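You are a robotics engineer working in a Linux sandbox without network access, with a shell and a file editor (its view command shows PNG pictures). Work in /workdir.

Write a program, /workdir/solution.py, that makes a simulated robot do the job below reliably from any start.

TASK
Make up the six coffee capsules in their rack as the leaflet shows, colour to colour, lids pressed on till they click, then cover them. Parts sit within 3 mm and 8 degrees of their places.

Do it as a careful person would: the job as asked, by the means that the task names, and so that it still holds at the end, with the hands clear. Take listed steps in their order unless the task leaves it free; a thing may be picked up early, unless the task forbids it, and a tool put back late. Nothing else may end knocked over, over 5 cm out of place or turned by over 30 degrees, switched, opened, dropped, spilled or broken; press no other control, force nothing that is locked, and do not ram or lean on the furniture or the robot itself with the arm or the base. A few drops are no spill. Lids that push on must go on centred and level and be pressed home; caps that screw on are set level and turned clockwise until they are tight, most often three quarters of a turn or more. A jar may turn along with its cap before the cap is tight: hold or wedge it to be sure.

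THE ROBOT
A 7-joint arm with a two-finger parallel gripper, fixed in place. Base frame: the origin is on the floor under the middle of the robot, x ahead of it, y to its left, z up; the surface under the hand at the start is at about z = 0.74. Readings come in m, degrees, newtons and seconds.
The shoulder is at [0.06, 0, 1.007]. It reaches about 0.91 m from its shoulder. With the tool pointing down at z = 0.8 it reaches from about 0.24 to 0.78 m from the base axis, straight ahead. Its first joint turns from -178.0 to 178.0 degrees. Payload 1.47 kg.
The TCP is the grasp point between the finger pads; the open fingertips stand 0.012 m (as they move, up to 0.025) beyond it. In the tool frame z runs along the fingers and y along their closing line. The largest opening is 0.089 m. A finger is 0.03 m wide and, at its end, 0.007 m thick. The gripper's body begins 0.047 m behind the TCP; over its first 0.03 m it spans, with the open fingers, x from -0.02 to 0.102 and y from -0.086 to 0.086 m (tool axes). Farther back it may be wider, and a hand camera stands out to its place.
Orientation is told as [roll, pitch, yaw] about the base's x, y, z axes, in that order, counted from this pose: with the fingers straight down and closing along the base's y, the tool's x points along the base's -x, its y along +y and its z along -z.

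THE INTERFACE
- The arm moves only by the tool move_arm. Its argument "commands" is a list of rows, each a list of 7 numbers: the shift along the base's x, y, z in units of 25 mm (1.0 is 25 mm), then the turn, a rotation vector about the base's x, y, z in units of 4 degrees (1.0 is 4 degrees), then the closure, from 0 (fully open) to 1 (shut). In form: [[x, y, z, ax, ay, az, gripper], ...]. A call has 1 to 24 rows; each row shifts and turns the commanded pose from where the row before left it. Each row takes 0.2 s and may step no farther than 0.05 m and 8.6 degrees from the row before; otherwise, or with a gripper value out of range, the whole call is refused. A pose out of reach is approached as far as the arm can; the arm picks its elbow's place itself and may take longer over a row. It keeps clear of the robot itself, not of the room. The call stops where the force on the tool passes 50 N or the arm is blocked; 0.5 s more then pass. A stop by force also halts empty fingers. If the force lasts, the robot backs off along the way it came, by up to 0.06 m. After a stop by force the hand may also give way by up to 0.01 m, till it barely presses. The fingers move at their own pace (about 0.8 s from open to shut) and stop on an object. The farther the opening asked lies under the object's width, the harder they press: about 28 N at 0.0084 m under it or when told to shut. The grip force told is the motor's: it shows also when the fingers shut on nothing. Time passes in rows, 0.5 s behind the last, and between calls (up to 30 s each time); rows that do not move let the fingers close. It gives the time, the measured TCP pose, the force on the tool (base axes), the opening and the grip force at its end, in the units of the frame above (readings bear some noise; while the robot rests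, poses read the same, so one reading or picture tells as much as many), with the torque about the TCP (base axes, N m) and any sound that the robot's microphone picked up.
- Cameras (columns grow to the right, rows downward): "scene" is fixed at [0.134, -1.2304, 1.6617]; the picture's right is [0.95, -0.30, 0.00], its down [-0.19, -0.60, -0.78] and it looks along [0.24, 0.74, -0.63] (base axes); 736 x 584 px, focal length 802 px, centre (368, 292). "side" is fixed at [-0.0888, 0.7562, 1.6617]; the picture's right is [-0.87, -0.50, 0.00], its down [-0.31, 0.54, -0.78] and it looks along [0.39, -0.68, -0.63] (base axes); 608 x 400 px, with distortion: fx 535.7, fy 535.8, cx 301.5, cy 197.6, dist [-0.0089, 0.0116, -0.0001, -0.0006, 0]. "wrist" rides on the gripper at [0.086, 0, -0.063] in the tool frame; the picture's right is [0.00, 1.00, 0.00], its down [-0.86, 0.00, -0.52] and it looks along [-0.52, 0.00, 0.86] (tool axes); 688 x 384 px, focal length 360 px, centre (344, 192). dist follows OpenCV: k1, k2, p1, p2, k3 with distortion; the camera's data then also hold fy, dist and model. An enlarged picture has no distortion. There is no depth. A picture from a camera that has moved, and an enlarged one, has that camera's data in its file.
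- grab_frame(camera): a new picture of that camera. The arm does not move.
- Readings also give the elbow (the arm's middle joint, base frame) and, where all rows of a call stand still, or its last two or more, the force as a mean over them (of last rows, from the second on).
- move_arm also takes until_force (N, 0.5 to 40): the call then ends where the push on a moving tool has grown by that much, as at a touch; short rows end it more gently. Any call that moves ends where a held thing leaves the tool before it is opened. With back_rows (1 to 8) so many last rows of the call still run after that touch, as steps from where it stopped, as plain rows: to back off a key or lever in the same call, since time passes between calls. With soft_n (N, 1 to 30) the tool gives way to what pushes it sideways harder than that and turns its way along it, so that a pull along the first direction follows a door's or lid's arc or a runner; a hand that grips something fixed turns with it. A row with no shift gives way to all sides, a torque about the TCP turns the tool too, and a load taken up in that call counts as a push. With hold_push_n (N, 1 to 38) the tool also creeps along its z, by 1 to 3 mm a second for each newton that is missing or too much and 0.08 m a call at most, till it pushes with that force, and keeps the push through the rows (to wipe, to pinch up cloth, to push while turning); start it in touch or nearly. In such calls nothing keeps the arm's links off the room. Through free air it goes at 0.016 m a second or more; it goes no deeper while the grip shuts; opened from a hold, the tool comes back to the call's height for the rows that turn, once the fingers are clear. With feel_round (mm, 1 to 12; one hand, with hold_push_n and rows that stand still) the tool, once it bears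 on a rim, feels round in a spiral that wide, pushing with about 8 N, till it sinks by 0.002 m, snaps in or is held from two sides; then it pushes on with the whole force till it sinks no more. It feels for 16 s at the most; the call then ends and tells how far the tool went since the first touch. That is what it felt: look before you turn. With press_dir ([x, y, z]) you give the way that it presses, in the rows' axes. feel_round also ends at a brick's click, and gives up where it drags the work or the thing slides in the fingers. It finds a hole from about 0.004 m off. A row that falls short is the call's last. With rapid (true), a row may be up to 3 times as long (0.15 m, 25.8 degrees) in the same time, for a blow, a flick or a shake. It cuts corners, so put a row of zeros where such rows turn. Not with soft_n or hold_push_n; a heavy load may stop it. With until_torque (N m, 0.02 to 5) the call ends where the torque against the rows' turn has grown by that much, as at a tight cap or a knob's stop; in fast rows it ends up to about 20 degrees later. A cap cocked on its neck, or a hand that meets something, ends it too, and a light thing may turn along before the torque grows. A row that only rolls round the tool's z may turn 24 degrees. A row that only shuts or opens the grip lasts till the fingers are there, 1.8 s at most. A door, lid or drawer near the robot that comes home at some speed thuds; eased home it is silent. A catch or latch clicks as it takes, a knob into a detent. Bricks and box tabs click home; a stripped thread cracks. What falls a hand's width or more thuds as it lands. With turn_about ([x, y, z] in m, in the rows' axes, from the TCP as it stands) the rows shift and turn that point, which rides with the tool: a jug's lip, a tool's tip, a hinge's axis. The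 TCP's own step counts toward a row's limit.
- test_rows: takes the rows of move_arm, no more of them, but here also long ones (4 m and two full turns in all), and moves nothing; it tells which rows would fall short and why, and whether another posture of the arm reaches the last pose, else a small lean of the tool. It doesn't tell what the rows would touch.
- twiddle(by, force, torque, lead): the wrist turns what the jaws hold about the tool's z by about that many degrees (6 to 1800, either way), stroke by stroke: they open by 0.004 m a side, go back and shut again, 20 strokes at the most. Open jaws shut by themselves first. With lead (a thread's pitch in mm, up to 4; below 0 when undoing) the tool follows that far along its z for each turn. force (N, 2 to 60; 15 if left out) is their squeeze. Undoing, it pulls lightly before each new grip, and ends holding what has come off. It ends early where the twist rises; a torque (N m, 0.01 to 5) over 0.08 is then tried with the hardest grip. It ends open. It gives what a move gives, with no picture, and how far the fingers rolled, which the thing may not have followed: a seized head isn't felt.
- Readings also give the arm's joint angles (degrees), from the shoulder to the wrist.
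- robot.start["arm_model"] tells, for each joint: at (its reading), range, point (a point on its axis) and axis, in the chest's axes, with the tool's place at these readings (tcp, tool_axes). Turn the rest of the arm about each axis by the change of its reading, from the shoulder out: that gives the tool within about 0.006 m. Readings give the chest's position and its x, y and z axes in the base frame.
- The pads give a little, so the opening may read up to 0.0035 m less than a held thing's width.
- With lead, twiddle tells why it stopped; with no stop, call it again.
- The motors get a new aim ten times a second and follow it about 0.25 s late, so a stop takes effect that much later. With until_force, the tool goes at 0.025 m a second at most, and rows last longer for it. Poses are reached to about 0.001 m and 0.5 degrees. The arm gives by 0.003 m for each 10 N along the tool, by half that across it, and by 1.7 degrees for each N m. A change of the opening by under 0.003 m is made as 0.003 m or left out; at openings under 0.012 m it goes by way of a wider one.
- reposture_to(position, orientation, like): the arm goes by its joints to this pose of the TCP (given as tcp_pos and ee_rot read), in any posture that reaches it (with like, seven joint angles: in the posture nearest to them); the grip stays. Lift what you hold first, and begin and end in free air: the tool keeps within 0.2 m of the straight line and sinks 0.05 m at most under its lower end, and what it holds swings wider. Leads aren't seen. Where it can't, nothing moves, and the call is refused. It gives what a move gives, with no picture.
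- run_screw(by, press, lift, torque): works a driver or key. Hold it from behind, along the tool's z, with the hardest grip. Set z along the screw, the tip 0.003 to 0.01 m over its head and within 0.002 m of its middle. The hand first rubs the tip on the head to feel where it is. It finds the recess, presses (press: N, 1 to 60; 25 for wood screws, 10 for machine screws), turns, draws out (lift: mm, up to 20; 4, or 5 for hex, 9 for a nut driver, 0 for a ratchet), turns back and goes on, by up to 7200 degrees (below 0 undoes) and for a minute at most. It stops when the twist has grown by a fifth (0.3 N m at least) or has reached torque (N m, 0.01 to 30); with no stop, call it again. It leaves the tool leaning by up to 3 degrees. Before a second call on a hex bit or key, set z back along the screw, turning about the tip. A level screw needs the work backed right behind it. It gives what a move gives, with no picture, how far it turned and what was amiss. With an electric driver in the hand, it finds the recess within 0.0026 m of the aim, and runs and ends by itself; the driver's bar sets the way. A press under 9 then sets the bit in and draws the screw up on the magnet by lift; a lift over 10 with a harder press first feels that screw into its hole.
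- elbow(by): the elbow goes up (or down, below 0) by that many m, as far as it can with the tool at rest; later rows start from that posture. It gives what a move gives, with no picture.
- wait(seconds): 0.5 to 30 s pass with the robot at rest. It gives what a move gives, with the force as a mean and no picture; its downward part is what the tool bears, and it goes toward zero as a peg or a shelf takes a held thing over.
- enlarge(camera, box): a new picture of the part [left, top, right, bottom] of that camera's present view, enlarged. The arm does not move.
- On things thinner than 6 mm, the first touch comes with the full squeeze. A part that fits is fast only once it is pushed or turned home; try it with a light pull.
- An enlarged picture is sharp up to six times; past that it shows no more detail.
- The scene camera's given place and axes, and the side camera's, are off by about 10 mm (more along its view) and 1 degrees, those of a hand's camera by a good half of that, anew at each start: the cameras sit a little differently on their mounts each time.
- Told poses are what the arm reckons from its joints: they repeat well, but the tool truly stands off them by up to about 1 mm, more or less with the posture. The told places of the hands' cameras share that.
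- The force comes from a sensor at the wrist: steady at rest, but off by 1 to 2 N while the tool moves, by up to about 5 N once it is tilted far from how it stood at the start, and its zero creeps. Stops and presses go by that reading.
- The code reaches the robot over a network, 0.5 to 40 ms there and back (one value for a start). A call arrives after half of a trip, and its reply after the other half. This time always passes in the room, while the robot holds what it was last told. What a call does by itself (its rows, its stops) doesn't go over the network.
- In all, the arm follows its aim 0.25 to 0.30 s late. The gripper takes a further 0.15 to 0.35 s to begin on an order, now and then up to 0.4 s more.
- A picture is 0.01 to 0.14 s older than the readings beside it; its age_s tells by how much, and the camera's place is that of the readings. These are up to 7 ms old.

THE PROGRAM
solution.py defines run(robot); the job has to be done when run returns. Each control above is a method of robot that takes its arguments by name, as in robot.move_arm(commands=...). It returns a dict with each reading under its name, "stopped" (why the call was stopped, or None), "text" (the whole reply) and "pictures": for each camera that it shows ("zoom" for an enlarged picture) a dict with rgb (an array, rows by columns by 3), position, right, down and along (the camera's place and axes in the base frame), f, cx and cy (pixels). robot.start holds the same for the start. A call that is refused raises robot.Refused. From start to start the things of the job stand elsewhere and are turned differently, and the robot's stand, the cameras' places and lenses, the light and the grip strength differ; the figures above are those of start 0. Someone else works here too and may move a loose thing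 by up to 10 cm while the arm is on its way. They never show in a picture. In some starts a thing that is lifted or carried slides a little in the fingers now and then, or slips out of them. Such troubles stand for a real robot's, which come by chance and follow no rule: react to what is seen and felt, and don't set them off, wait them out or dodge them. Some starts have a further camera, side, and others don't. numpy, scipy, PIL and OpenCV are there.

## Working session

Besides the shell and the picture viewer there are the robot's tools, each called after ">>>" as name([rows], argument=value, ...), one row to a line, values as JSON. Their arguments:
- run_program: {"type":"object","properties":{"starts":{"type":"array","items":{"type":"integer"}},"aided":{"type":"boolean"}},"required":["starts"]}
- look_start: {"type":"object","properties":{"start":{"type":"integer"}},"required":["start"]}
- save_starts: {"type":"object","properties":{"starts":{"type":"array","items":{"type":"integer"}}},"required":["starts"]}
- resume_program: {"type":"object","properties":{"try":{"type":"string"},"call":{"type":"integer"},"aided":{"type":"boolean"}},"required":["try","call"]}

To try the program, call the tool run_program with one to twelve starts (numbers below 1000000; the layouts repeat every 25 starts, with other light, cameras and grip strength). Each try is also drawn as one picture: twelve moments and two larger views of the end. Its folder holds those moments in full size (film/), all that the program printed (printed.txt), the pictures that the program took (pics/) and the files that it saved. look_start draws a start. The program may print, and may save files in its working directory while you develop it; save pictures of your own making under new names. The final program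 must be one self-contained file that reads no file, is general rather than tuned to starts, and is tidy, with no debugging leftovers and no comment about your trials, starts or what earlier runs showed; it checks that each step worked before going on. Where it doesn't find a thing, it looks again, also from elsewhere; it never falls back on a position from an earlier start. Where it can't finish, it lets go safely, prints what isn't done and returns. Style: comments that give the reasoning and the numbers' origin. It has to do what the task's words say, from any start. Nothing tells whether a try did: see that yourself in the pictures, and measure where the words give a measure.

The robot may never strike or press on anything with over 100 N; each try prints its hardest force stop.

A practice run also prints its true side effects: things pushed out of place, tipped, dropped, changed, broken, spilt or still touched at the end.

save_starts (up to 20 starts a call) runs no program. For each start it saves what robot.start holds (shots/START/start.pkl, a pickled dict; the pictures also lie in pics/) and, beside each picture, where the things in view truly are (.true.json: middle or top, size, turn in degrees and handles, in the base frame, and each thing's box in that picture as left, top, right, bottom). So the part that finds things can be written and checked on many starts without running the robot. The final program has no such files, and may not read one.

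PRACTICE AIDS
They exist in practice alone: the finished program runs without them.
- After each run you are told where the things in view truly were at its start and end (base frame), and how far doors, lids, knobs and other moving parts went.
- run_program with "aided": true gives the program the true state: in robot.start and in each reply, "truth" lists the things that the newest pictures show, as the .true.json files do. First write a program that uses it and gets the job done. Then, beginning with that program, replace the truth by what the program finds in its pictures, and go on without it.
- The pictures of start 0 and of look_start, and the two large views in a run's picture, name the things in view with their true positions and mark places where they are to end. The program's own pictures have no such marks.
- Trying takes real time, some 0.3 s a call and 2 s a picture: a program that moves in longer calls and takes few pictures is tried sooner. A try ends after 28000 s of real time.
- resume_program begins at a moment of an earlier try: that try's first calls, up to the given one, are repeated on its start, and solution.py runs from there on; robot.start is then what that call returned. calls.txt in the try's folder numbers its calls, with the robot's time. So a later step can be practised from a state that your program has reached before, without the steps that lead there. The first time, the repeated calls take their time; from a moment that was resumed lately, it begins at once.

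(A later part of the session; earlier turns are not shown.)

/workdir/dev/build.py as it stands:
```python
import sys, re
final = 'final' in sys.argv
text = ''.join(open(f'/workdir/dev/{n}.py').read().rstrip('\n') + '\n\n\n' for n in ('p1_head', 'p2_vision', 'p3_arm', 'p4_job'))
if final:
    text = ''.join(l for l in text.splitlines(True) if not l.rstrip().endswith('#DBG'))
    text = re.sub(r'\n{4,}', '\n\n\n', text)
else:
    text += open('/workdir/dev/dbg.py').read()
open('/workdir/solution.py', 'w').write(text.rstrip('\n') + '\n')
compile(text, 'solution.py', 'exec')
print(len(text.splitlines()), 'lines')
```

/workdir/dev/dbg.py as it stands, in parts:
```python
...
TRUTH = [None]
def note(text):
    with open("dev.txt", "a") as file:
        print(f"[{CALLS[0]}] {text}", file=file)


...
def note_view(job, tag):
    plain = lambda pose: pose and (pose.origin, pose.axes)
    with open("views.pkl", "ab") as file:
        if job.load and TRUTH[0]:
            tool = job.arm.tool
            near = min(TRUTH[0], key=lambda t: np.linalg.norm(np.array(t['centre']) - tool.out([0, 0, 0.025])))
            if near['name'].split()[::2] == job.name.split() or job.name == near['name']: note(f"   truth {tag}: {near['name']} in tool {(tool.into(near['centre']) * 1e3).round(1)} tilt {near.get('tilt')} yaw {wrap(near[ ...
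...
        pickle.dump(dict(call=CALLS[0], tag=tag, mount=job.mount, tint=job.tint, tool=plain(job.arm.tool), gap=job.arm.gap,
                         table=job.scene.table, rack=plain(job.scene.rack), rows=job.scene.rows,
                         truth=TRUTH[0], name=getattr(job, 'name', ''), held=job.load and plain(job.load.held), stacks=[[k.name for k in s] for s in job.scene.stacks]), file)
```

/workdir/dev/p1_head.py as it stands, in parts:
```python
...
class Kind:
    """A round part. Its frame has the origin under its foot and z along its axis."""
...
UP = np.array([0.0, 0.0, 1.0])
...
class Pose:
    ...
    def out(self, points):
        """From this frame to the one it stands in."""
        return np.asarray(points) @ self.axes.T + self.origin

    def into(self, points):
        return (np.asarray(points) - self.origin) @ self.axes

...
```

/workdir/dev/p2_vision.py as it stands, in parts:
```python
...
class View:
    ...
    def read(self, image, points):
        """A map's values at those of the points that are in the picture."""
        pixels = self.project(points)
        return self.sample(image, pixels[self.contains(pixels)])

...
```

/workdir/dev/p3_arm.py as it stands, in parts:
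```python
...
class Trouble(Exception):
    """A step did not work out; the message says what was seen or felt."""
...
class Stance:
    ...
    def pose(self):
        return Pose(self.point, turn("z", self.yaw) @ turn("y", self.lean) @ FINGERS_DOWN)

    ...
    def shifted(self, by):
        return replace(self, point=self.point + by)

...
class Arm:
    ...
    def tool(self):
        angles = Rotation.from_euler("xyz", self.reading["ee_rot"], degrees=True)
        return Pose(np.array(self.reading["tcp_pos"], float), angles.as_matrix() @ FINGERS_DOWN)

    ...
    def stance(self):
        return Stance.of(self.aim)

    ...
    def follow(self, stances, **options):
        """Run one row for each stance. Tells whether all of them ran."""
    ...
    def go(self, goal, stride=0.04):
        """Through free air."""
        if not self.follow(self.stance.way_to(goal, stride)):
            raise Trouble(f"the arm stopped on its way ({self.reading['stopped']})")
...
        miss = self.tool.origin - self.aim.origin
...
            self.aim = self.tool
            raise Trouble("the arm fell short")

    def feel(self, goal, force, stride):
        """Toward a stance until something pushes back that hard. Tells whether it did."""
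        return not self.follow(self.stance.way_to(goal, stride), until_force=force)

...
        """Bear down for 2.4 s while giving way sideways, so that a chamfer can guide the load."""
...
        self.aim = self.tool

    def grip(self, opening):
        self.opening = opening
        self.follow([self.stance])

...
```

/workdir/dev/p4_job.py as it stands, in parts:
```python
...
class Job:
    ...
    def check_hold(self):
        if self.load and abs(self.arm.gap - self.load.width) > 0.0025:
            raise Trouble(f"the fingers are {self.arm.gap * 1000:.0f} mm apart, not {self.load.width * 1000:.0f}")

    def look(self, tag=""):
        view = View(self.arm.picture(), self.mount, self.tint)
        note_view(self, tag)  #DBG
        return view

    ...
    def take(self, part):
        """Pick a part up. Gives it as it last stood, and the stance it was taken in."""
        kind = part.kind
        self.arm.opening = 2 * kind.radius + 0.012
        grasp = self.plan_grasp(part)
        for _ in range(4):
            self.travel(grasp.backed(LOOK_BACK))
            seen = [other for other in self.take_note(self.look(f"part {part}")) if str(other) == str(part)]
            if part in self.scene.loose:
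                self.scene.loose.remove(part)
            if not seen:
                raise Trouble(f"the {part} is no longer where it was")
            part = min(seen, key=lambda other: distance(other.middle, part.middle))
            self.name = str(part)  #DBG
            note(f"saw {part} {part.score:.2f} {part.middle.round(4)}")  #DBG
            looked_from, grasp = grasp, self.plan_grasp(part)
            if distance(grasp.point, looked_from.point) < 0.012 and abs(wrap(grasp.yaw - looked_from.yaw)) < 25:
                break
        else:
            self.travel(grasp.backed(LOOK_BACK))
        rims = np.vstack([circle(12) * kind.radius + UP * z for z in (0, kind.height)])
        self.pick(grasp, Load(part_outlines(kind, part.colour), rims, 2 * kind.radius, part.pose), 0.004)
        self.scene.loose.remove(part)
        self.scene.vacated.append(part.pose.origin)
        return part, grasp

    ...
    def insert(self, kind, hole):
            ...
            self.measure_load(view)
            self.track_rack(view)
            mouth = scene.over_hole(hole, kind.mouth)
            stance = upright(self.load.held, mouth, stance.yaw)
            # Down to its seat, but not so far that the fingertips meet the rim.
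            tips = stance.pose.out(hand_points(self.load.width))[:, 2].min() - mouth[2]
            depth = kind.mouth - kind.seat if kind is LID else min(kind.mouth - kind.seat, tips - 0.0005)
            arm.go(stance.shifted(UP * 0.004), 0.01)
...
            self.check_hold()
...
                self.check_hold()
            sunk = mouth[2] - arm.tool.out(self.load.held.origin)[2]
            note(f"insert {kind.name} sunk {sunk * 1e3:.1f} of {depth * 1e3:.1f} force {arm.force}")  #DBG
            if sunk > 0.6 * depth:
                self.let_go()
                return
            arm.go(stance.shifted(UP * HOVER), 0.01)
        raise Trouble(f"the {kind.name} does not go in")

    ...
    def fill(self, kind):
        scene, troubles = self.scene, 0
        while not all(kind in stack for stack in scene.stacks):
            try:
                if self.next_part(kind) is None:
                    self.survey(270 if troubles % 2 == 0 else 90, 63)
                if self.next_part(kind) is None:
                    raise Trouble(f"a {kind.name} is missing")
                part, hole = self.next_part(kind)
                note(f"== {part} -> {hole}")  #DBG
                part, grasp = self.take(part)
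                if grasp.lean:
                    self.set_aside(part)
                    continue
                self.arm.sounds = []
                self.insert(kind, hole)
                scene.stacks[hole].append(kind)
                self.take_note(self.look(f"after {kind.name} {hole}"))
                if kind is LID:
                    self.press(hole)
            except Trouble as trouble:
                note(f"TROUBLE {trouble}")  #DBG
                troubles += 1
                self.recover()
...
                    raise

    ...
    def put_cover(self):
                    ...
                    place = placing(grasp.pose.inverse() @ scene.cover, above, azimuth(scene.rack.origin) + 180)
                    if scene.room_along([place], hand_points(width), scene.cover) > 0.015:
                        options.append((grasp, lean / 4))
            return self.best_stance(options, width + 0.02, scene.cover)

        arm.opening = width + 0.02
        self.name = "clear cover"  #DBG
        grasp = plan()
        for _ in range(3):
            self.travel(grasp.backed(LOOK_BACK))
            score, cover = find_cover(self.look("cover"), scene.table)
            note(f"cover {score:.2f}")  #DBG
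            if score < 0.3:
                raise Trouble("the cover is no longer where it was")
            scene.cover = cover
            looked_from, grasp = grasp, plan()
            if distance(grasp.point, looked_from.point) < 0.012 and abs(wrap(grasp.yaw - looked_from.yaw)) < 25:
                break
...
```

```bash
cd /workdir/runs; grep -v -E "stance|survey|saw" 011_start1/dev.txt | cut -c1-300
```

```text
[4] rack score 0.38
[6] rack score 0.94
[28] cal (8, np.float64(0.3601827332118497)) top 0.7618 rack [ 0.4455 -0.0497  0.7618] -0.13 mount [ 8.7 -2.7 -5.4  6.3 -7.  10.7] tint [184.76001 171.59    136.29999]
[51]    truth gripped: teal capsule cup in tool [-0.3  0.3 26.9] tilt 0 yaw -169
[55]    truth hover: teal capsule cup in tool [ 0.3 -0.4 27. ] tilt 0 yaw -169
[55] load 0.88 c 0.77 0.83 shift [0.5 0.5 0. ] tilt 0.3 yaw 0.0
[55] track 0.70 [-0.4 -0.1  0. ] 0.04
[57] soft [0, 0] t0 72.2: foot [ -0.3  -0.1 -12. ] F [-0.2 -0.4  0.3] t 74.9 chest axes: [[1.0, 0.0, 0.0], [0.0, 1.0, 0.0], [0.0, 0.0, 1.0]]
[60]    truth hover: teal capsule cup in tool [ 0.3 -0.4 26.8] tilt 0 yaw -169
[62] soft [1.2, 0] t0 77.8: foot [ 0.7 -0.7 -1.7] F [-0.1  0.1  0.3] t 79.8 stopped in row 8: the force on the tool changed by as much as was asked; the commanded pose now lies on the row's line, as far along as the tool got
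[65]    truth hover: teal capsule cup in tool [ 0.1 -0.2 26.8] tilt 3 yaw -166
[67] soft [-1.2, 0] t0 82.7: foot [ -0.6  -0.  -11.7] F [ 0.1 -0.3  2. ] t 85.5 chest axes: [[1.0, 0.0, 0.0], [0.0, 1.0, 0.0], [0.0, 0.0, 1.0]]
[70]    truth hover: teal capsule cup in tool [ 0.1 -0.8 26.4] tilt 3 yaw -166
[72] soft [0, 1.8] t0 88.5: foot [ 0.1  2.  -0.6] F [ 0.4 -0.1  0.1] t 90.5 stopped in row 8: the force on the tool changed by as much as was asked; the commanded pose now lies on the row's line, as far along as the tool got
[75]    truth hover: teal capsule cup in tool [-0.7  0.1 27.1] tilt 2 yaw -166
[77] soft [-1.8, 0] t0 93.4: foot [ -0.5  -0.5 -11.1] F [ 1.6 -0.5  0.4] t 96.2 chest axes: [[1.0, 0.0, 0.0], [0.0, 1.0, 0.0], [0.0, 0.0, 1.0]]
[80]    truth hover: teal capsule cup in tool [ 0.3 -0.  26.8] tilt 3 yaw -166
[82] soft [2.6, 0] t0 99.1: foot [ 2.4  0.4 -1.3] F [0.3 0.  0.8] t 100.7 stopped in row 6: the force on the tool changed by as much as was asked; the commanded pose now lies on the row's line, as far along as the tool got
[85]    truth hover: teal capsule cup in tool [ 0.1  0.1 26.7] tilt 3 yaw -166
[87] soft [0, -3.5] t0 103.6: foot [ 0.7 -3.4 -0.5] F [ 0.2 -0.1  0.3] t 105.6 stopped in row 8: the force on the tool changed by as much as was asked; the commanded pose now lies on the row's line, as far along as the tool got
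[90]    truth hover: teal capsule cup in tool [-0.8  0.2 26.2] tilt 1 yaw -166
[92]    touch: foot [ 0.6  0.1 -2.6] F [ 0.2 -0.4  0.5] t 110.4 stopped in row 7: the force on the tool changed by as much as was asked; the commanded pose now lies on the row's line, as far along as the tool got
[93] softhold [0, 0] t0 108.5: foot [  0.7   0.  -12.8] F [-1.3  1.   6.6] t 112.6 chest axes: [[1.0, 0.0, 0.0001], [0.0, 1.0, -0.0001], [-0.0001, 0.0001, 1.0]]
[96]    truth hover: teal capsule cup in tool [-0.1  0.4 25.8] tilt 0 yaw -166
[98]    touch: foot [ 0.9 -0.  -1.7] F [ 0.  -0.1  0.6] t 117.1 stopped in row 6: the force on the tool changed by as much as was asked; the commanded pose now lies on the row's line, as far along as the tool got
[99] softhold [1.2, 0] t0 115.5: foot [-0.1  0.1 -9.1] F [0.4 0.  0.5] t 119.3 chest axes: [[1.0, 0.0, 0.0], [0.0, 1.0, 0.0], [0.0, 0.0, 1.0]]
[102]    truth hover: teal capsule cup in tool [-0.8 -0.  26.1] tilt 0 yaw -166
[104]    touch: foot [-0.4  0.  -4.8] F [ 1.3  0.4 -0.1] t 124.4 stopped in row 8: the force on the tool changed by as much as was asked; the commanded pose now lies on the row's line, as far along as the tool got
[105] softhold [-1.2, 0] t0 122.2: foot [ -0.5   0.1 -12.9] F [-2.3  1.4  6.5] t 126.5 chest axes: [[1.0, 0.0, 0.0001], [0.0, 1.0, -0.0001], [-0.0001, 0.0001, 1.0]]
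[108]    truth hover: teal capsule cup in tool [-0.5  0.3 25.7] tilt 0 yaw -166
[110]    touch: foot [ 1.   1.4 -0.9] F [ 0.1 -0.2  1. ] t 131.1 stopped in row 5: the force on the tool changed by as much as was asked; the commanded pose now lies on the row's line, as far along as the tool got
[111] softhold [0, 1.8] t0 129.5: foot [ 1.   1.5 -1.2] F [ 0.  -0.7  5.5] t 133.2 chest axes: [[1.0, 0.0, 0.0001], [0.0, 1.0, 0.0], [-0.0001, 0.0, 1.0]]
[114]    truth hover: teal capsule cup in tool [-0.6  0.4 26.1] tilt 0 yaw -166
[116]    touch: foot [-0.8 -0.4 -1.7] F [1.4 0.4 1. ] t 137.8 stopped in row 6: the force on the tool changed by as much as was asked; the commanded pose now lies on the row's line, as far along as the tool got
[117] softhold [-1.8, 0] t0 136.1: foot [ -0.5  -0.6 -10.9] F [0.2 0.1 0.3] t 140.0 chest axes: [[1.0, 0.0, 0.0], [0.0, 1.0, 0.0], [0.0, 0.0, 1.0]]
[120]    truth hover: teal capsule cup in tool [-0.9 -0.3 26.4] tilt 0 yaw -166
[122]    touch: foot [ 2.8 -0.  -1. ] F [ 0.  -0.1  0.6] t 145.0 stopped in row 6: the force on the tool changed by as much as was asked; the commanded pose now lies on the row's line, as far along as the tool got
[123] softhold [2.6, 0] t0 143.2: foot [ 4.  -0.1 -1. ] F [-0.2 -0.2  5.8] t 147.2 chest axes: [[1.0, 0.0, 0.0001], [0.0, 1.0, 0.0], [-0.0001, 0.0, 1.0]]
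[126]    truth hover: teal capsule cup in tool [-0.8 -0.4 25.5] tilt 0 yaw -166
[128]    touch: foot [-0.8 -3.2 -1. ] F [ 0.3 -0.2  1. ] t 151.6 stopped in row 5: the force on the tool changed by as much as was asked; the commanded pose now lies on the row's line, as far along as the tool got
[129] softhold [0, -3.5] t0 150.1: foot [-0.4 -3.3 -1.1] F [ 0.4 -0.3  5.5] t 153.8 chest axes: [[1.0, 0.0, 0.0001], [0.0, 1.0, 0.0], [-0.0001, 0.0, 1.0]]
[132]    truth hover: teal capsule cup in tool [-0.5 -0.  25.7] tilt 0 yaw -166
[134]    touch: foot [ -0.4   0.2 -13. ] F [0.4 0.1 1.4] t 159.7 stopped in row 11: the force on the tool changed by as much as was asked; the commanded pose now lies on the row's line, as far along as the tool got
[134] feel [0, 0] t0 156.7: foot [ -0.4   0.2 -13. ] F [0.4 0.1 1.4] t 159.7 stopped in row 11: the force on the tool changed by as much as was asked; the commanded pose now lies on the row's line, as far along as the tool got
[137]    truth hover: teal capsule cup in tool [-0.9 -0.1 26.1] tilt 0 yaw -166
[139]    touch: foot [ 1.1 -0.2 -2. ] F [-0.1 -0.4  0.6] t 164.7 stopped in row 7: the force on the tool changed by as much as was asked; the commanded pose now lies on the row's line, as far along as the tool got
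[140] feel [1.2, 0] t0 162.8: foot [ -0.5  -0.1 -12.9] F [-0.1  0.1  1.1] t 167.8 stopped in row 3: it sank and bears again, or is held from two sides; the commanded pose is now the measured one
[143]    truth hover: teal capsule cup in tool [-0.8  0.4 25.7] tilt 0 yaw -165
[145] feel [-1.2, 0] t0 170.9: foot [ -0.5  -0.1 -12.6] F [0.3 0.1 0. ] t 173.6 chest axes: [[1.0, 0.0, 0.0], [0.0, 1.0, 0.0], [0.0, 0.0, 1.0]]
[148]    truth hover: teal capsule cup in tool [-0.9  0.6 25.9] tilt 1 yaw -165
[150]    touch: foot [-0.3  2.3 -1.3] F [0.  0.1 0.7] t 178.4 stopped in row 6: the force on the tool changed by as much as was asked; the commanded pose now lies on the row's line, as far along as the tool got
[151] feel [0, 1.8] t0 176.7: foot [  0.7   0.  -13. ] F [-0.2  0.3  0.8] t 183.0 stopped in row 3: it sank and bears again, or is held from two sides; the commanded pose is now the measured one
[154]    truth hover: teal capsule cup in tool [-0.4 -0.3 25.6] tilt 1 yaw -165
[156]    touch: foot [-1.5 -0.7 -1.7] F [-0.3  0.1  0.5] t 187.8 stopped in row 6: the force on the tool changed by as much as was asked; the commanded pose now lies on the row's line, as far along as the tool got
[157] feel [-1.8, 0] t0 186.1: foot [ 3.3 -2.1 -9.7] F [ 0.3 -0.3  0.7] t 202.9 stopped in row 3: it sank and bears again, or is held from two sides; the commanded pose is now the measured one
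[160]    truth hover: teal capsule cup in tool [-2.6  0.2 24.7] tilt 24 yaw -163
[162]    touch: foot [ 2.7 -0.9 -5.2] F [ 0.  -1.3  1. ] t 208.1 stopped in row 9: the force on the tool changed by as much as was asked; the commanded pose now lies on the row's line, as far along as the tool got
[163] feel [2.6, 0] t0 205.9: foot [ 3.9 -1.9 -9.5] F [4.  1.4 3.9] t 225.9 chest axes: [[1.0, 0.0, 0.0], [0.0, 1.0, 0.0], [0.0, 0.0, 1.0]]
```

```bash
cd /workdir/dev
grep -A2 hold_push ../runs/011_start1/calls_dev.txt | cut -c1-130 | head -16
python3 - <<'EOF'
s=open('p3_arm.py').read()
old=s[s.index("        # Poses are reached to about 1 mm."):s.index("    def feel(")]
s=s.replace(old,"""        # Poses are reached to about 1 mm. More is what a push has left in the commanded pose.
        miss = self.tool.origin - self.aim.origin
        self.aim = replace(self.aim, origin=self.aim.origin + miss * (0.25 if np.linalg.norm(miss) < 0.0015 else 1.0))
        if np.linalg.norm(miss) > 0.008:
            self.aim = self.tool
            raise Trouble("the arm fell short")

""")
s=s.replace("""    def grip(self, opening):""","""    def ease_down(self, force):
        \"\"\"Bear down for 2.4 s while giving way sideways, so that a chamfer can guide the load.\"\"\"
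        self.follow([self.stance] * 12, hold_push_n=force, soft_n=1, press_dir=[0, 0, -1])
        self.aim = self.tool

    def grip(self, opening):""")
open('p3_arm.py','w').write(s)
s=open('p4_job.py').read()
old=s[s.index("            arm.feel(stance.shifted(-UP * (depth + 0.003"):s.index("            if sunk > 0.6 * depth:")]
s=s.replace(old,"""            arm.feel(stance.shifted(-UP * depth), 4, 0.0015)
            self.check_hold()
            note(f"touch {kind.name} {((arm.tool.out(self.load.held.origin) - mouth) * 1e3).round(1)}")  #DBG
            if mouth[2] - arm.tool.out(self.load.held.origin)[2] < 0.8 * depth:
                arm.ease_down(5)
                self.check_hold()
            sunk = mouth[2] - arm.tool.out(self.load.held.origin)[2]
            note(f"insert {kind.name} sunk {sunk * 1e3:.1f} of {depth * 1e3:.1f} force {arm.force}")  #DBG
""")
s=s.replace("""        for _ in range(3):
            view = self.look(f"hover""","""        for _ in range(4):
            view = self.look(f"hover""")
s=s.replace("""                print(f"{kind.name}: {trouble}")
""","")
s=s.replace("if troubles > 5:","if troubles > 8:")
open('p4_job.py','w').write(s)
s=open('dbg.py').read()
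s=s.replace("""        pickle.dump(""","""        if tag in ("trouble", "lost") and TRUTH[0]:
            for t in TRUTH[0]:
                if t['name'].split()[::2] == job.name.split() or job.name == t['name']:
                    note(f"   {tag}: {t['name']} in rack {(job.scene.rack.into(t['centre']) * 1e3).round()} tilt {t.get('tilt')}  tool {(job.scene.rack.into(job.arm.tool.origin) * 1e3).round()}")
        pickle.dump(""")
s=s.replace("""            note(f"   truth""","""            if near['name'].split()[::2] == job.name.split() or job.name == near['name']: note(f"   truth""")
open('dbg.py','w').write(s)
EOF
python3 build.py
```

```text
[93] t 112.6 rows 8 {'hold_push_n': 6, 'soft_n': 1} p [0.4759, -0.1154, 0.7893] miss [  0.1  -0.1 -10.2] rot [0.0, 0.2, 164.4] F [
[94] t 113.9 rows 4 {} p [0.475, -0.1159, 0.8021] miss [-0.9 -0.5 -3.2] rot [0.0, 0.2, 164.4] F [-0.1, 0.3, 0.1] gap 0.032 17.3 q 
[95] t 114.7 rows 1 {} p [0.4743, -0.1155, 0.8118] miss [-1.  -0.  -2.3] rot [0.3, -0.2, 164.4] F [0.2, 0.0, 0.0] gap 0.032 17.5 q
--
[99] t 119.3 rows 8 {'hold_push_n': 6, 'soft_n': 1} p [0.4751, -0.1153, 0.793] miss [-1.3  0.  -7.4] rot [0.0, 0.2, 164.4] F [0.4,
[100] t 120.7 rows 4 {} p [0.4746, -0.1154, 0.8097] miss [-0.5 -0.1  0.7] rot [0.0, 0.3, 164.4] F [0.7, 0.1, 0.6] gap 0.032 17.4 q
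[101] t 121.4 rows 1 {} p [0.4747, -0.1152, 0.8141] miss [-0.6  0.3 -0. ] rot [0.0, 0.2, 164.4] F [-0.1, 0.0, 0.7] gap 0.032 17.5 
--
[105] t 126.5 rows 8 {'hold_push_n': 6, 'soft_n': 1} p [0.4751, -0.1155, 0.7892] miss [ 0.5 -0.1 -8.1] rot [-0.1, -0.3, 164.5] F [
[106] t 127.9 rows 4 {} p [0.4748, -0.1162, 0.8031] miss [-0.3 -0.7 -2.1] rot [-0.1, -0.3, 164.4] F [0.0, -0.1, 0.4] gap 0.032 17.
[107] t 128.7 rows 1 {} p [0.4755, -0.1157, 0.8127] miss [ 0.2 -0.2 -1.4] rot [0.2, 0.2, 164.4] F [0.6, -0.1, 0.1] gap 0.032 17.1 
--
[111] t 133.2 rows 8 {'hold_push_n': 6, 'soft_n': 1} p [0.4762, -0.1144, 0.8009] miss [-0.1 -0.5 -0.3] rot [-0.6, 0.1, 164.4] F [0
[112] t 134.6 rows 4 {} p [0.4751, -0.1141, 0.8142] miss [-1.1  0.3 -2.7] rot [0.1, 0.1, 164.4] F [0.6, 0.2, 0.4] gap 0.032 17.6 q
[113] t 135.4 rows 1 {} p [0.4746, -0.1147, 0.8121] miss [-0.7  0.8 -2. ] rot [0.1, 0.2, 164.4] F [0.4, 0.1, 0.0] gap 0.032 17.8 q
--
1306 lines
```

>>> run_program(starts=[0,1,3,4,5,6], aided=true)

```text
start 0: the program ran to its end; ended at 493 s after 428 calls; force stops 0; side effects: none; picture: runs/012_start0/film.png
truly, at the start (base frame, m): red capsule cup middle [0.425, 0.173, 0.753], turned 86.0 degrees; red coffee pad middle [0.322, 0.054, 0.749], turned 12.0 degrees; red capsule cup middle [0.569, -0.007, 0.753], turned 32.0 degrees; red coffee pad middle [0.628, 0.064, 0.749], turned -147.0 degrees; gold capsule cup middle [0.438, 0.031, 0.753], turned -86.0 degrees; gold coffee pad middle [0.227, -0.245, 0.749], turned 164.0 degrees; gold capsule cup middle [0.287, -0.09, 0.753], turned -67.0 degrees; gold coffee pad middle [0.356, 0.109, 0.749], turned -95.0 degrees; teal capsule cup middle [0.503, 0.159, 0.753], turned -46.0 degrees; teal coffee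 pad middle [0.397, 0.275, 0.749], turned -163.0 degrees; teal capsule cup middle [0.593, -0.192, 0.753], turned 50.0 degrees; teal coffee pad middle [0.377, -0.012, 0.749], turned -59.0 degrees; clear cover middle [0.536, -0.569, 0.769], turned 87.0 degrees; red capsule lid middle [0.431, -0.394, 0.745], turned 23.0 degrees; red capsule lid middle [0.306, -0.398, 0.745], turned 90.0 degrees; gold capsule lid middle [0.308, -0.487, 0.745], turned -178.0 degrees
truly, at the end (base frame, m): red capsule cup middle [0.476, -0.135, 0.763], turned 42.0 degrees; red coffee pad middle [0.475, -0.135, 0.763], turned -18.0 degrees; red capsule cup middle [0.414, -0.134, 0.763], turned 12.0 degrees; red coffee pad middle [0.414, -0.134, 0.763], turned -172.0 degrees; gold capsule cup middle [0.415, -0.2, 0.763], turned -120.0 degrees; gold capsule cup middle [0.475, -0.2, 0.763], turned -71.0 degrees; gold coffee pad middle [0.415, -0.2, 0.763], turned -145.0 degrees; teal capsule cup middle [0.476, -0.267, 0.763], turned -98.0 degrees; teal coffee pad middle [0.414, -0.266, 0.763], turned 122.0 degrees; teal capsule cup middle [0.414, -0.266, 0.763], turned 38.0 degrees; teal coffee pad middle [0.475, -0.267, 0.763], turned -89.0 degrees; clear cover middle [0.445, -0.2, 0.779], turned 90.0 degrees; red capsule lid middle [0.414, -0.134, 0.775], turned 49.0 degrees; red capsule lid middle [0.476, -0.135, 0.775], turned 130.0 degrees; gold capsule lid middle [0.475, -0.2, 0.775], turned -141.0 degrees; gold capsule lid middle [0.415, -0.2, 0.775], turned 52.0 degrees
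Done.

start 1: the program ran to its end; ended at 513 s after 433 calls; force stops 0; side effects: none; picture: runs/012_start1/film.png
truly, at the start (base frame, m): red capsule cup middle [0.36, 0.279, 0.753], turned 36.0 degrees; red coffee pad middle [0.462, 0.367, 0.749], turned 4.0 degrees; red capsule cup middle [0.565, 0.23, 0.753], turned 74.0 degrees; red coffee pad middle [0.274, -0.027, 0.749], turned 11.0 degrees; gold capsule cup middle [0.423, 0.155, 0.753], turned 134.0 degrees; gold coffee pad middle [0.326, 0.426, 0.749], turned 52.0 degrees; gold capsule cup middle [0.321, 0.196, 0.753], turned 31.0 degrees; gold coffee pad middle [0.527, 0.175, 0.749], turned -168.0 degrees; teal capsule cup middle [0.514, 0.369, 0.753], turned -106.0 degrees; teal coffee pad middle [0.294, 0.077, 0.749], turned 153.0 degrees; teal capsule cup middle [0.249, 0.22, 0.753], turned 59.0 degrees; teal coffee pad middle [0.565, -0.036, 0.749], turned 67.0 degrees; clear cover middle [0.537, -0.283, 0.769], turned 179.0 degrees; red capsule lid middle [0.394, -0.451, 0.745], turned 83.0 degrees; red capsule lid middle [0.305, -0.113, 0.745], turned -89.0 degrees; gold capsule lid middle [0.375, -0.311, 0.745], turned 89.0 degrees
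truly, at the end (base frame, m): red capsule cup middle [0.476, 0.016, 0.763], turned -6.0 degrees; red coffee pad middle [0.414, 0.016, 0.763], turned -31.0 degrees; red capsule cup middle [0.414, 0.016, 0.763], turned 52.0 degrees; red coffee pad middle [0.476, 0.016, 0.763], turned 19.0 degrees; gold capsule cup middle [0.414, -0.05, 0.763], turned 102.0 degrees; gold coffee pad middle [0.415, -0.051, 0.763], turned -19.0 degrees; gold capsule cup middle [0.474, -0.05, 0.763], turned -12.0 degrees; gold coffee pad middle [0.474, -0.05, 0.763], turned 162.0 degrees; teal capsule cup middle [0.414, -0.116, 0.763], turned -163.0 degrees; teal coffee pad middle [0.476, -0.117, 0.763], turned 119.0 degrees; teal capsule cup middle [0.476, -0.116, 0.763], turned -3.0 degrees; teal coffee pad middle [0.414, -0.115, 0.763], turned 55.0 degrees; clear cover middle [0.446, -0.049, 0.779], turned -90.0 degrees; red capsule lid middle [0.414, 0.016, 0.775], turned 139.0 degrees; red capsule lid middle [0.476, 0.016, 0.775], turned -62.0 degrees; gold capsule lid middle [0.474, -0.05, 0.775], turned 118.0 degrees
Done.

start 3: the program ran to its end; ended at 107 s after 91 calls; force stops 1, the hardest at 50 N; side effects: cap cup1 is still touched; cap cup3 is still touched; picture: runs/012_start3/film.png
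truly, at the start (base frame, m): red capsule cup middle [0.562, 0.318, 0.753], turned -134.0 degrees; red coffee pad middle [0.354, 0.283, 0.749], turned 160.0 degrees; red capsule cup middle [0.412, -0.03, 0.753], turned 23.0 degrees; red coffee pad middle [0.596, -0.147, 0.749], turned 32.0 degrees; gold capsule cup middle [0.357, 0.03, 0.753], turned -14.0 degrees; gold coffee pad middle [0.458, 0.314, 0.749], turned -147.0 degrees; gold capsule cup middle [0.475, 0.204, 0.753], turned -136.0 degrees; gold coffee pad middle [0.648, 0.236, 0.749], turned 112.0 degrees; teal capsule cup middle [0.655, 0.41, 0.753], turned 163.0 degrees; teal coffee pad middle [0.459, 0.401, 0.749], turned 147.0 degrees; teal capsule cup middle [0.407, 0.31, 0.753], turned -10.0 degrees; teal coffee pad middle [0.381, 0.138, 0.749], turned 152.0 degrees; clear cover middle [0.753, -0.283, 0.769], turned 125.0 degrees; red capsule lid middle [0.534, -0.17, 0.745], turned -144.0 degrees; red capsule lid middle [0.415, -0.105, 0.745], turned -81.0 degrees; gold capsule lid middle [0.437, -0.171, 0.745], turned -117.0 degrees
truly, at the end (base frame, m): red capsule cup middle [0.562, 0.318, 0.753], turned -134.0 degrees; red coffee pad middle [0.354, 0.283, 0.749], turned 160.0 degrees; red capsule cup middle [0.517, 0.016, 0.777], turned 8.0 degrees; red coffee pad middle [0.596, -0.147, 0.749], turned 32.0 degrees; gold capsule cup middle [0.575, 0.0, 0.763], turned -18.0 degrees; gold coffee pad middle [0.458, 0.314, 0.749], turned -147.0 degrees; gold capsule cup middle [0.528, -0.004, 0.799], turned -166.0 degrees; gold coffee pad middle [0.648, 0.236, 0.749], turned 112.0 degrees; teal capsule cup middle [0.655, 0.41, 0.753], turned 163.0 degrees; teal coffee pad middle [0.459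, 0.401, 0.749], turned 147.0 degrees; teal capsule cup middle [0.407, 0.31, 0.753], turned -10.0 degrees; teal coffee pad middle [0.381, 0.138, 0.749], turned 152.0 degrees; clear cover middle [0.753, -0.283, 0.769], turned 125.0 degrees; red capsule lid middle [0.534, -0.17, 0.745], turned -144.0 degrees; red capsule lid middle [0.415, -0.105, 0.745], turned -81.0 degrees; gold capsule lid middle [0.437, -0.171, 0.745], turned -117.0 degrees
Not done: still holding

start 4: the program ran to its end; ended at 606 s after 506 calls; force stops 0; side effects: none; picture: runs/012_start4/film.png
truly, at the start (base frame, m): red capsule cup middle [0.138, 0.628, 0.753], turned 31.0 degrees; red coffee pad middle [0.495, 0.677, 0.749], turned -121.0 degrees; red capsule cup middle [0.435, 0.545, 0.753], turned 123.0 degrees; red coffee pad middle [0.356, 0.578, 0.749], turned -137.0 degrees; gold capsule cup middle [0.281, 0.426, 0.753], turned 115.0 degrees; gold coffee pad middle [0.255, 0.372, 0.749], turned -145.0 degrees; gold capsule cup middle [0.334, 0.696, 0.753], turned -113.0 degrees; gold coffee pad middle [0.541, 0.523, 0.749], turned -154.0 degrees; teal capsule cup middle [0.316, 0.326, 0.753], turned 95.0 degrees; teal coffee pad middle [0.202, 0.426, 0.749], turned -39.0 degrees; teal capsule cup middle [0.206, 0.61, 0.753], turned -53.0 degrees; teal coffee pad middle [0.247, 0.475, 0.749], turned 76.0 degrees; clear cover middle [0.812, 0.272, 0.769], turned -52.0 degrees; red capsule lid middle [0.64, 0.074, 0.745], turned -157.0 degrees; red capsule lid middle [0.484, 0.124, 0.745], turned -23.0 degrees; gold capsule lid middle [0.709, 0.141, 0.745], turned -87.0 degrees
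truly, at the end (base frame, m): red capsule cup middle [0.501, 0.453, 0.763], turned -6.0 degrees; red coffee pad middle [0.459, 0.413, 0.763], turned -125.0 degrees; red capsule cup middle [0.459, 0.412, 0.763], turned 114.0 degrees; red coffee pad middle [0.502, 0.452, 0.763], turned -147.0 degrees; gold capsule cup middle [0.548, 0.406, 0.763], turned 61.0 degrees; gold coffee pad middle [0.548, 0.406, 0.763], turned -170.0 degrees; gold capsule cup middle [0.505, 0.364, 0.763], turned -143.0 degrees; gold coffee pad middle [0.505, 0.365, 0.763], turned -163.0 degrees; teal capsule cup middle [0.594, 0.36, 0.763], turned 77.0 degrees; teal coffee pad middle [0.593, 0.36, 0.763], turned -76.0 degrees; teal capsule cup middle [0.553, 0.318, 0.763], turned -97.0 degrees; teal coffee pad middle [0.552, 0.318, 0.763], turned 33.0 degrees; clear cover middle [0.526, 0.387, 0.779], turned -45.0 degrees; red capsule lid middle [0.459, 0.412, 0.775], turned -118.0 degrees; red capsule lid middle [0.501, 0.453, 0.775], turned 7.0 degrees; gold capsule lid middle [0.505, 0.364, 0.775], turned -61.0 degrees
Done.

start 5: the program ran to its end; ended at 586 s after 506 calls; force stops 0; side effects: cap cover is still touched; picture: runs/012_start5/film.png
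truly, at the start (base frame, m): red capsule cup middle [0.461, 0.46, 0.753], turned -146.0 degrees; red coffee pad middle [0.19, 0.725, 0.749], turned -129.0 degrees; red capsule cup middle [0.154, 0.505, 0.753], turned -76.0 degrees; red coffee pad middle [0.149, 0.681, 0.749], turned -111.0 degrees; gold capsule cup middle [0.164, 0.418, 0.753], turned 92.0 degrees; gold coffee pad middle [0.024, 0.545, 0.749], turned -32.0 degrees; gold capsule cup middle [0.178, 0.62, 0.753], turned 101.0 degrees; gold coffee pad middle [0.203, 0.473, 0.749], turned -175.0 degrees; teal capsule cup middle [0.247, 0.409, 0.753], turned -24.0 degrees; teal coffee pad middle [0.08, 0.493, 0.749], turned 8.0 degrees; teal capsule cup middle [0.051, 0.6, 0.753], turned 137.0 degrees; teal coffee pad middle [0.258, 0.523, 0.749], turned 54.0 degrees; clear cover middle [0.74, 0.095, 0.769], turned -108.0 degrees; red capsule lid middle [0.586, 0.287, 0.745], turned -72.0 degrees; red capsule lid middle [0.321, 0.228, 0.745], turned 22.0 degrees; gold capsule lid middle [0.447, 0.147, 0.745], turned 20.0 degrees
truly, at the end (base frame, m): red capsule cup middle [0.353, 0.375, 0.763], turned -144.0 degrees; red coffee pad middle [0.353, 0.376, 0.763], turned -162.0 degrees; red capsule cup middle [0.395, 0.417, 0.763], turned -104.0 degrees; red coffee pad middle [0.395, 0.417, 0.763], turned -140.0 degrees; gold capsule cup middle [0.443, 0.372, 0.763], turned 52.0 degrees; gold coffee pad middle [0.399, 0.329, 0.763], turned -79.0 degrees; gold capsule cup middle [0.399, 0.329, 0.763], turned 64.0 degrees; gold coffee pad middle [0.443, 0.372, 0.763], turned 144.0 degrees; teal capsule cup middle [0.489, 0.324, 0.763], turned -43.0 degrees; teal coffee pad middle [0.488, 0.323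, 0.763], turned -41.0 degrees; teal capsule cup middle [0.446, 0.282, 0.763], turned 82.0 degrees; teal coffee pad middle [0.445, 0.282, 0.763], turned 25.0 degrees; clear cover middle [0.421, 0.35, 0.83], turned -45.0 degrees; red capsule lid middle [0.353, 0.375, 0.775], turned -49.0 degrees; red capsule lid middle [0.395, 0.417, 0.775], turned 34.0 degrees; gold capsule lid middle [0.443, 0.372, 0.775], turned 43.0 degrees
Not done: the cover does not go down

start 6: the program ran to its end; ended at 185 s after 159 calls; force stops 0; side effects: none; picture: runs/012_start6/film.png
truly, at the start (base frame, m): red capsule cup middle [0.224, 0.351, 0.753], turned -98.0 degrees; red coffee pad middle [0.352, 0.509, 0.749], turned 33.0 degrees; red capsule cup middle [0.302, 0.568, 0.753], turned -15.0 degrees; red coffee pad middle [0.106, 0.466, 0.749], turned -171.0 degrees; gold capsule cup middle [0.35, 0.8, 0.753], turned 33.0 degrees; gold coffee pad middle [0.263, 0.466, 0.749], turned -19.0 degrees; gold capsule cup middle [0.08, 0.716, 0.753], turned -103.0 degrees; gold coffee pad middle [0.256, 0.402, 0.749], turned -51.0 degrees; teal capsule cup middle [0.321, 0.249, 0.753], turned 10.0 degrees; teal coffee pad middle [0.115, 0.597, 0.749], turned 156.0 degrees; teal capsule cup middle [0.279, 0.667, 0.753], turned 74.0 degrees; teal coffee pad middle [0.252, 0.726, 0.749], turned 132.0 degrees; clear cover middle [0.616, 0.25, 0.769], turned -137.0 degrees; red capsule lid middle [0.412, 0.233, 0.745], turned 14.0 degrees; red capsule lid middle [0.773, 0.15, 0.745], turned -37.0 degrees; gold capsule lid middle [0.492, 0.121, 0.745], turned 125.0 degrees
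truly, at the end (base frame, m): red capsule cup middle [0.431, 0.454, 0.763], turned -113.0 degrees; red coffee pad middle [0.352, 0.509, 0.749], turned 33.0 degrees; red capsule cup middle [0.389, 0.411, 0.763], turned -31.0 degrees; red coffee pad middle [0.106, 0.466, 0.749], turned -171.0 degrees; gold capsule cup middle [0.35, 0.8, 0.753], turned 33.0 degrees; gold coffee pad middle [0.263, 0.466, 0.749], turned -19.0 degrees; gold capsule cup middle [0.477, 0.407, 0.763], turned -122.0 degrees; gold coffee pad middle [0.256, 0.402, 0.749], turned -51.0 degrees; teal capsule cup middle [0.524, 0.36, 0.763], turned 4.0 degrees; teal coffee pad middle [0.115, 0.597, 0.749], turned 156.0 degrees; teal capsule cup middle [0.481, 0.318, 0.763], turned 39.0 degrees; teal coffee pad middle [0.252, 0.726, 0.749], turned 132.0 degrees; clear cover middle [0.616, 0.25, 0.769], turned -137.0 degrees; red capsule lid middle [0.412, 0.233, 0.745], turned 14.0 degrees; red capsule lid middle [0.773, 0.15, 0.745], turned -37.0 degrees; gold capsule lid middle [0.492, 0.121, 0.745], turned 125.0 degrees
Not done: the arm fell short
```

```bash
cd /workdir/dev; wc -l *.py; cat p1_head.py
```

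```text
   40 base0.py
   11 build.py
   37 dbg.py
   14 ex1.py
   16 ex2.py
   24 ex3.py
   23 ex4.py
   56 ex5.py
   36 ex6.py
   26 ex7.py
   32 lib.py
   60 m1.py
   13 m2.py
  138 p1_head.py
  400 p2_vision.py
  286 p3_arm.py
  441 p4_job.py
    8 show.py
   29 t_dims.py
   25 t_parts.py
   23 t_rack.py
   75 v0.py
   12 v1.py
   36 v2.py
   12 v3.py
 1873 total
"""Make up six coffee capsules in their rack, then put the cover over them.

The order is the leaflet's: all cups, all pads, all lids, the cover. Everything
is found with the wrist camera, whose mount is first calibrated on the rack's
printed rings. Each part is looked at before it is taken, measured again in the
fingers above its place, set down by feel and checked afterwards.

Lengths are in metres, angles in degrees unless a name says otherwise.
"""
from dataclasses import dataclass, replace
from functools import cached_property
from itertools import combinations, permutations

import cv2
import numpy as np
from scipy.ndimage import gaussian_filter1d, map_coordinates
from scipy.optimize import least_squares
from scipy.spatial.transform import Rotation

# ---------------------------------------------------------------------------
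# The things of the job. Sizes are measured in calibrated close-up pictures.
# ---------------------------------------------------------------------------

COLOURS = ("red", "gold", "teal")
NOMINAL_TABLE = 0.74            # from the robot's description; a touch refines it


@dataclass(frozen=True)
class Kind:
    """A round part. Its frame has the origin under its foot and z along its axis."""
    name: str
    radius: float
    height: float
    painted: tuple              # (radius, height) of the circles where its wall's paint is seen to end
    disc: float                 # radius of the disc on its top, 0 for none
    tips: float                 # how far above its foot the fingertips end
    mouth: float                # the rim that it has to pass, above the rack's top
    seat: float                 # where its foot comes to rest, above the rack's top


# A cup sinks 12 mm into the rack, so the fingers stay above that. A pad has to
# enter its cup before the fingers meet the rim. A lid is held as low as can be.
CUP = Kind("cup", 0.0165, 0.026, ((0.0164, 0.0005), (0.0161, 0.0255)), 0.0, 0.015, 0.0, -0.012)
PAD = Kind("pad", 0.0125, 0.019, ((0.0125, 0.0038), (0.0124, 0.0147)), 0.008, 0.011, 0.014, -0.0087)
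LID = Kind("lid", 0.020, 0.010, ((0.020, 0.0002), (0.0195, 0.0098)), 0.0112, 0.002, 0.014, 0.0092)

# The rack's frame: origin in the middle of the metal block's top, y along the
# three colours, the labels toward -x.
HOLES = np.array([[x, y, 0.0] for y in (-0.066, 0.0, 0.066) for x in (-0.030, 0.030)])
RING_RADIUS = 0.0251
BLOCK_HALF = (0.0575, 0.0955)
BLOCK_TOP = 0.0222              # above the table
HOLE_DEPTH = 0.012              # the holes end on the wooden base
BASE_X, BASE_HALF_Y = (-0.089, 0.069), 0.107

# The cover's frame: origin in the middle of its lower rim, y along its length.
COVER_HALF = (0.0623, 0.1003)
COVER_HEIGHT = 0.0367
KNOB_RADIUS, KNOB_TOP = 0.0115, 0.058

# The leaflet's frame: origin in the middle of its foot, x away from the reader.
LEAFLET_HALF, LEAFLET_LENGTH, LEAFLET_SLOPE = 0.21, 0.30, np.radians(65)

UP = np.array([0.0, 0.0, 1.0])
SHOULDER = np.array([0.06, 0.0, 1.007])


def turn(axis, degrees):
    return cv2.Rodrigues(np.eye(3)["xyz".index(axis)] * np.radians(degrees))[0]


def heading(vector):
    return float(np.degrees(np.arctan2(vector[1], vector[0])))


def azimuth(point):
    return heading(point - SHOULDER)


def distance(one, other):
    """How far apart two points are, seen from above."""
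    return float(np.hypot(*(one - other)[:2]))


def wrap(degrees, period=360.0):
    return (degrees + period / 2) % period - period / 2


def ramp(values, low, high):
    return np.clip((values - low) / (high - low), 0.0, 1.0)


def circle(count):
    """Level unit vectors, evenly spread."""
    angles = (np.arange(count) + 0.5) * 2 * np.pi / count
    return np.column_stack([np.cos(angles), np.sin(angles), np.zeros(count)])


def lattice(xs, ys, zs):
    return np.stack(np.meshgrid(xs, ys, zs, indexing="ij"), -1).reshape(-1, 3)


@dataclass(frozen=True, eq=False)
class Pose:
    """A frame: its origin, and its axes as columns."""
    origin: np.ndarray
    axes: np.ndarray

    @staticmethod
    def level(x, y, z, yaw=0.0):
        return Pose(np.array([x, y, z], float), turn("z", yaw))

    @property
    def yaw(self):
        return heading(self.axes[:, 0])

    @property
    def tilt(self):
        return float(np.degrees(np.arccos(np.clip(self.axes[2, 2], -1, 1))))

    def out(self, points):
        """From this frame to the one it stands in."""
        return np.asarray(points) @ self.axes.T + self.origin

    def into(self, points):
        return (np.asarray(points) - self.origin) @ self.axes

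    def __matmul__(self, inner):
        return Pose(self.out(inner.origin), self.axes @ inner.axes)

    def inverse(self):
        return Pose(self.into(np.zeros(3)), self.axes.T)

    def nudged(self, change):
        """Shifted and turned (radians) along its own axes."""
        return self @ Pose(np.asarray(change[:3]), cv2.Rodrigues(np.array(change[3:6], float))[0])
```

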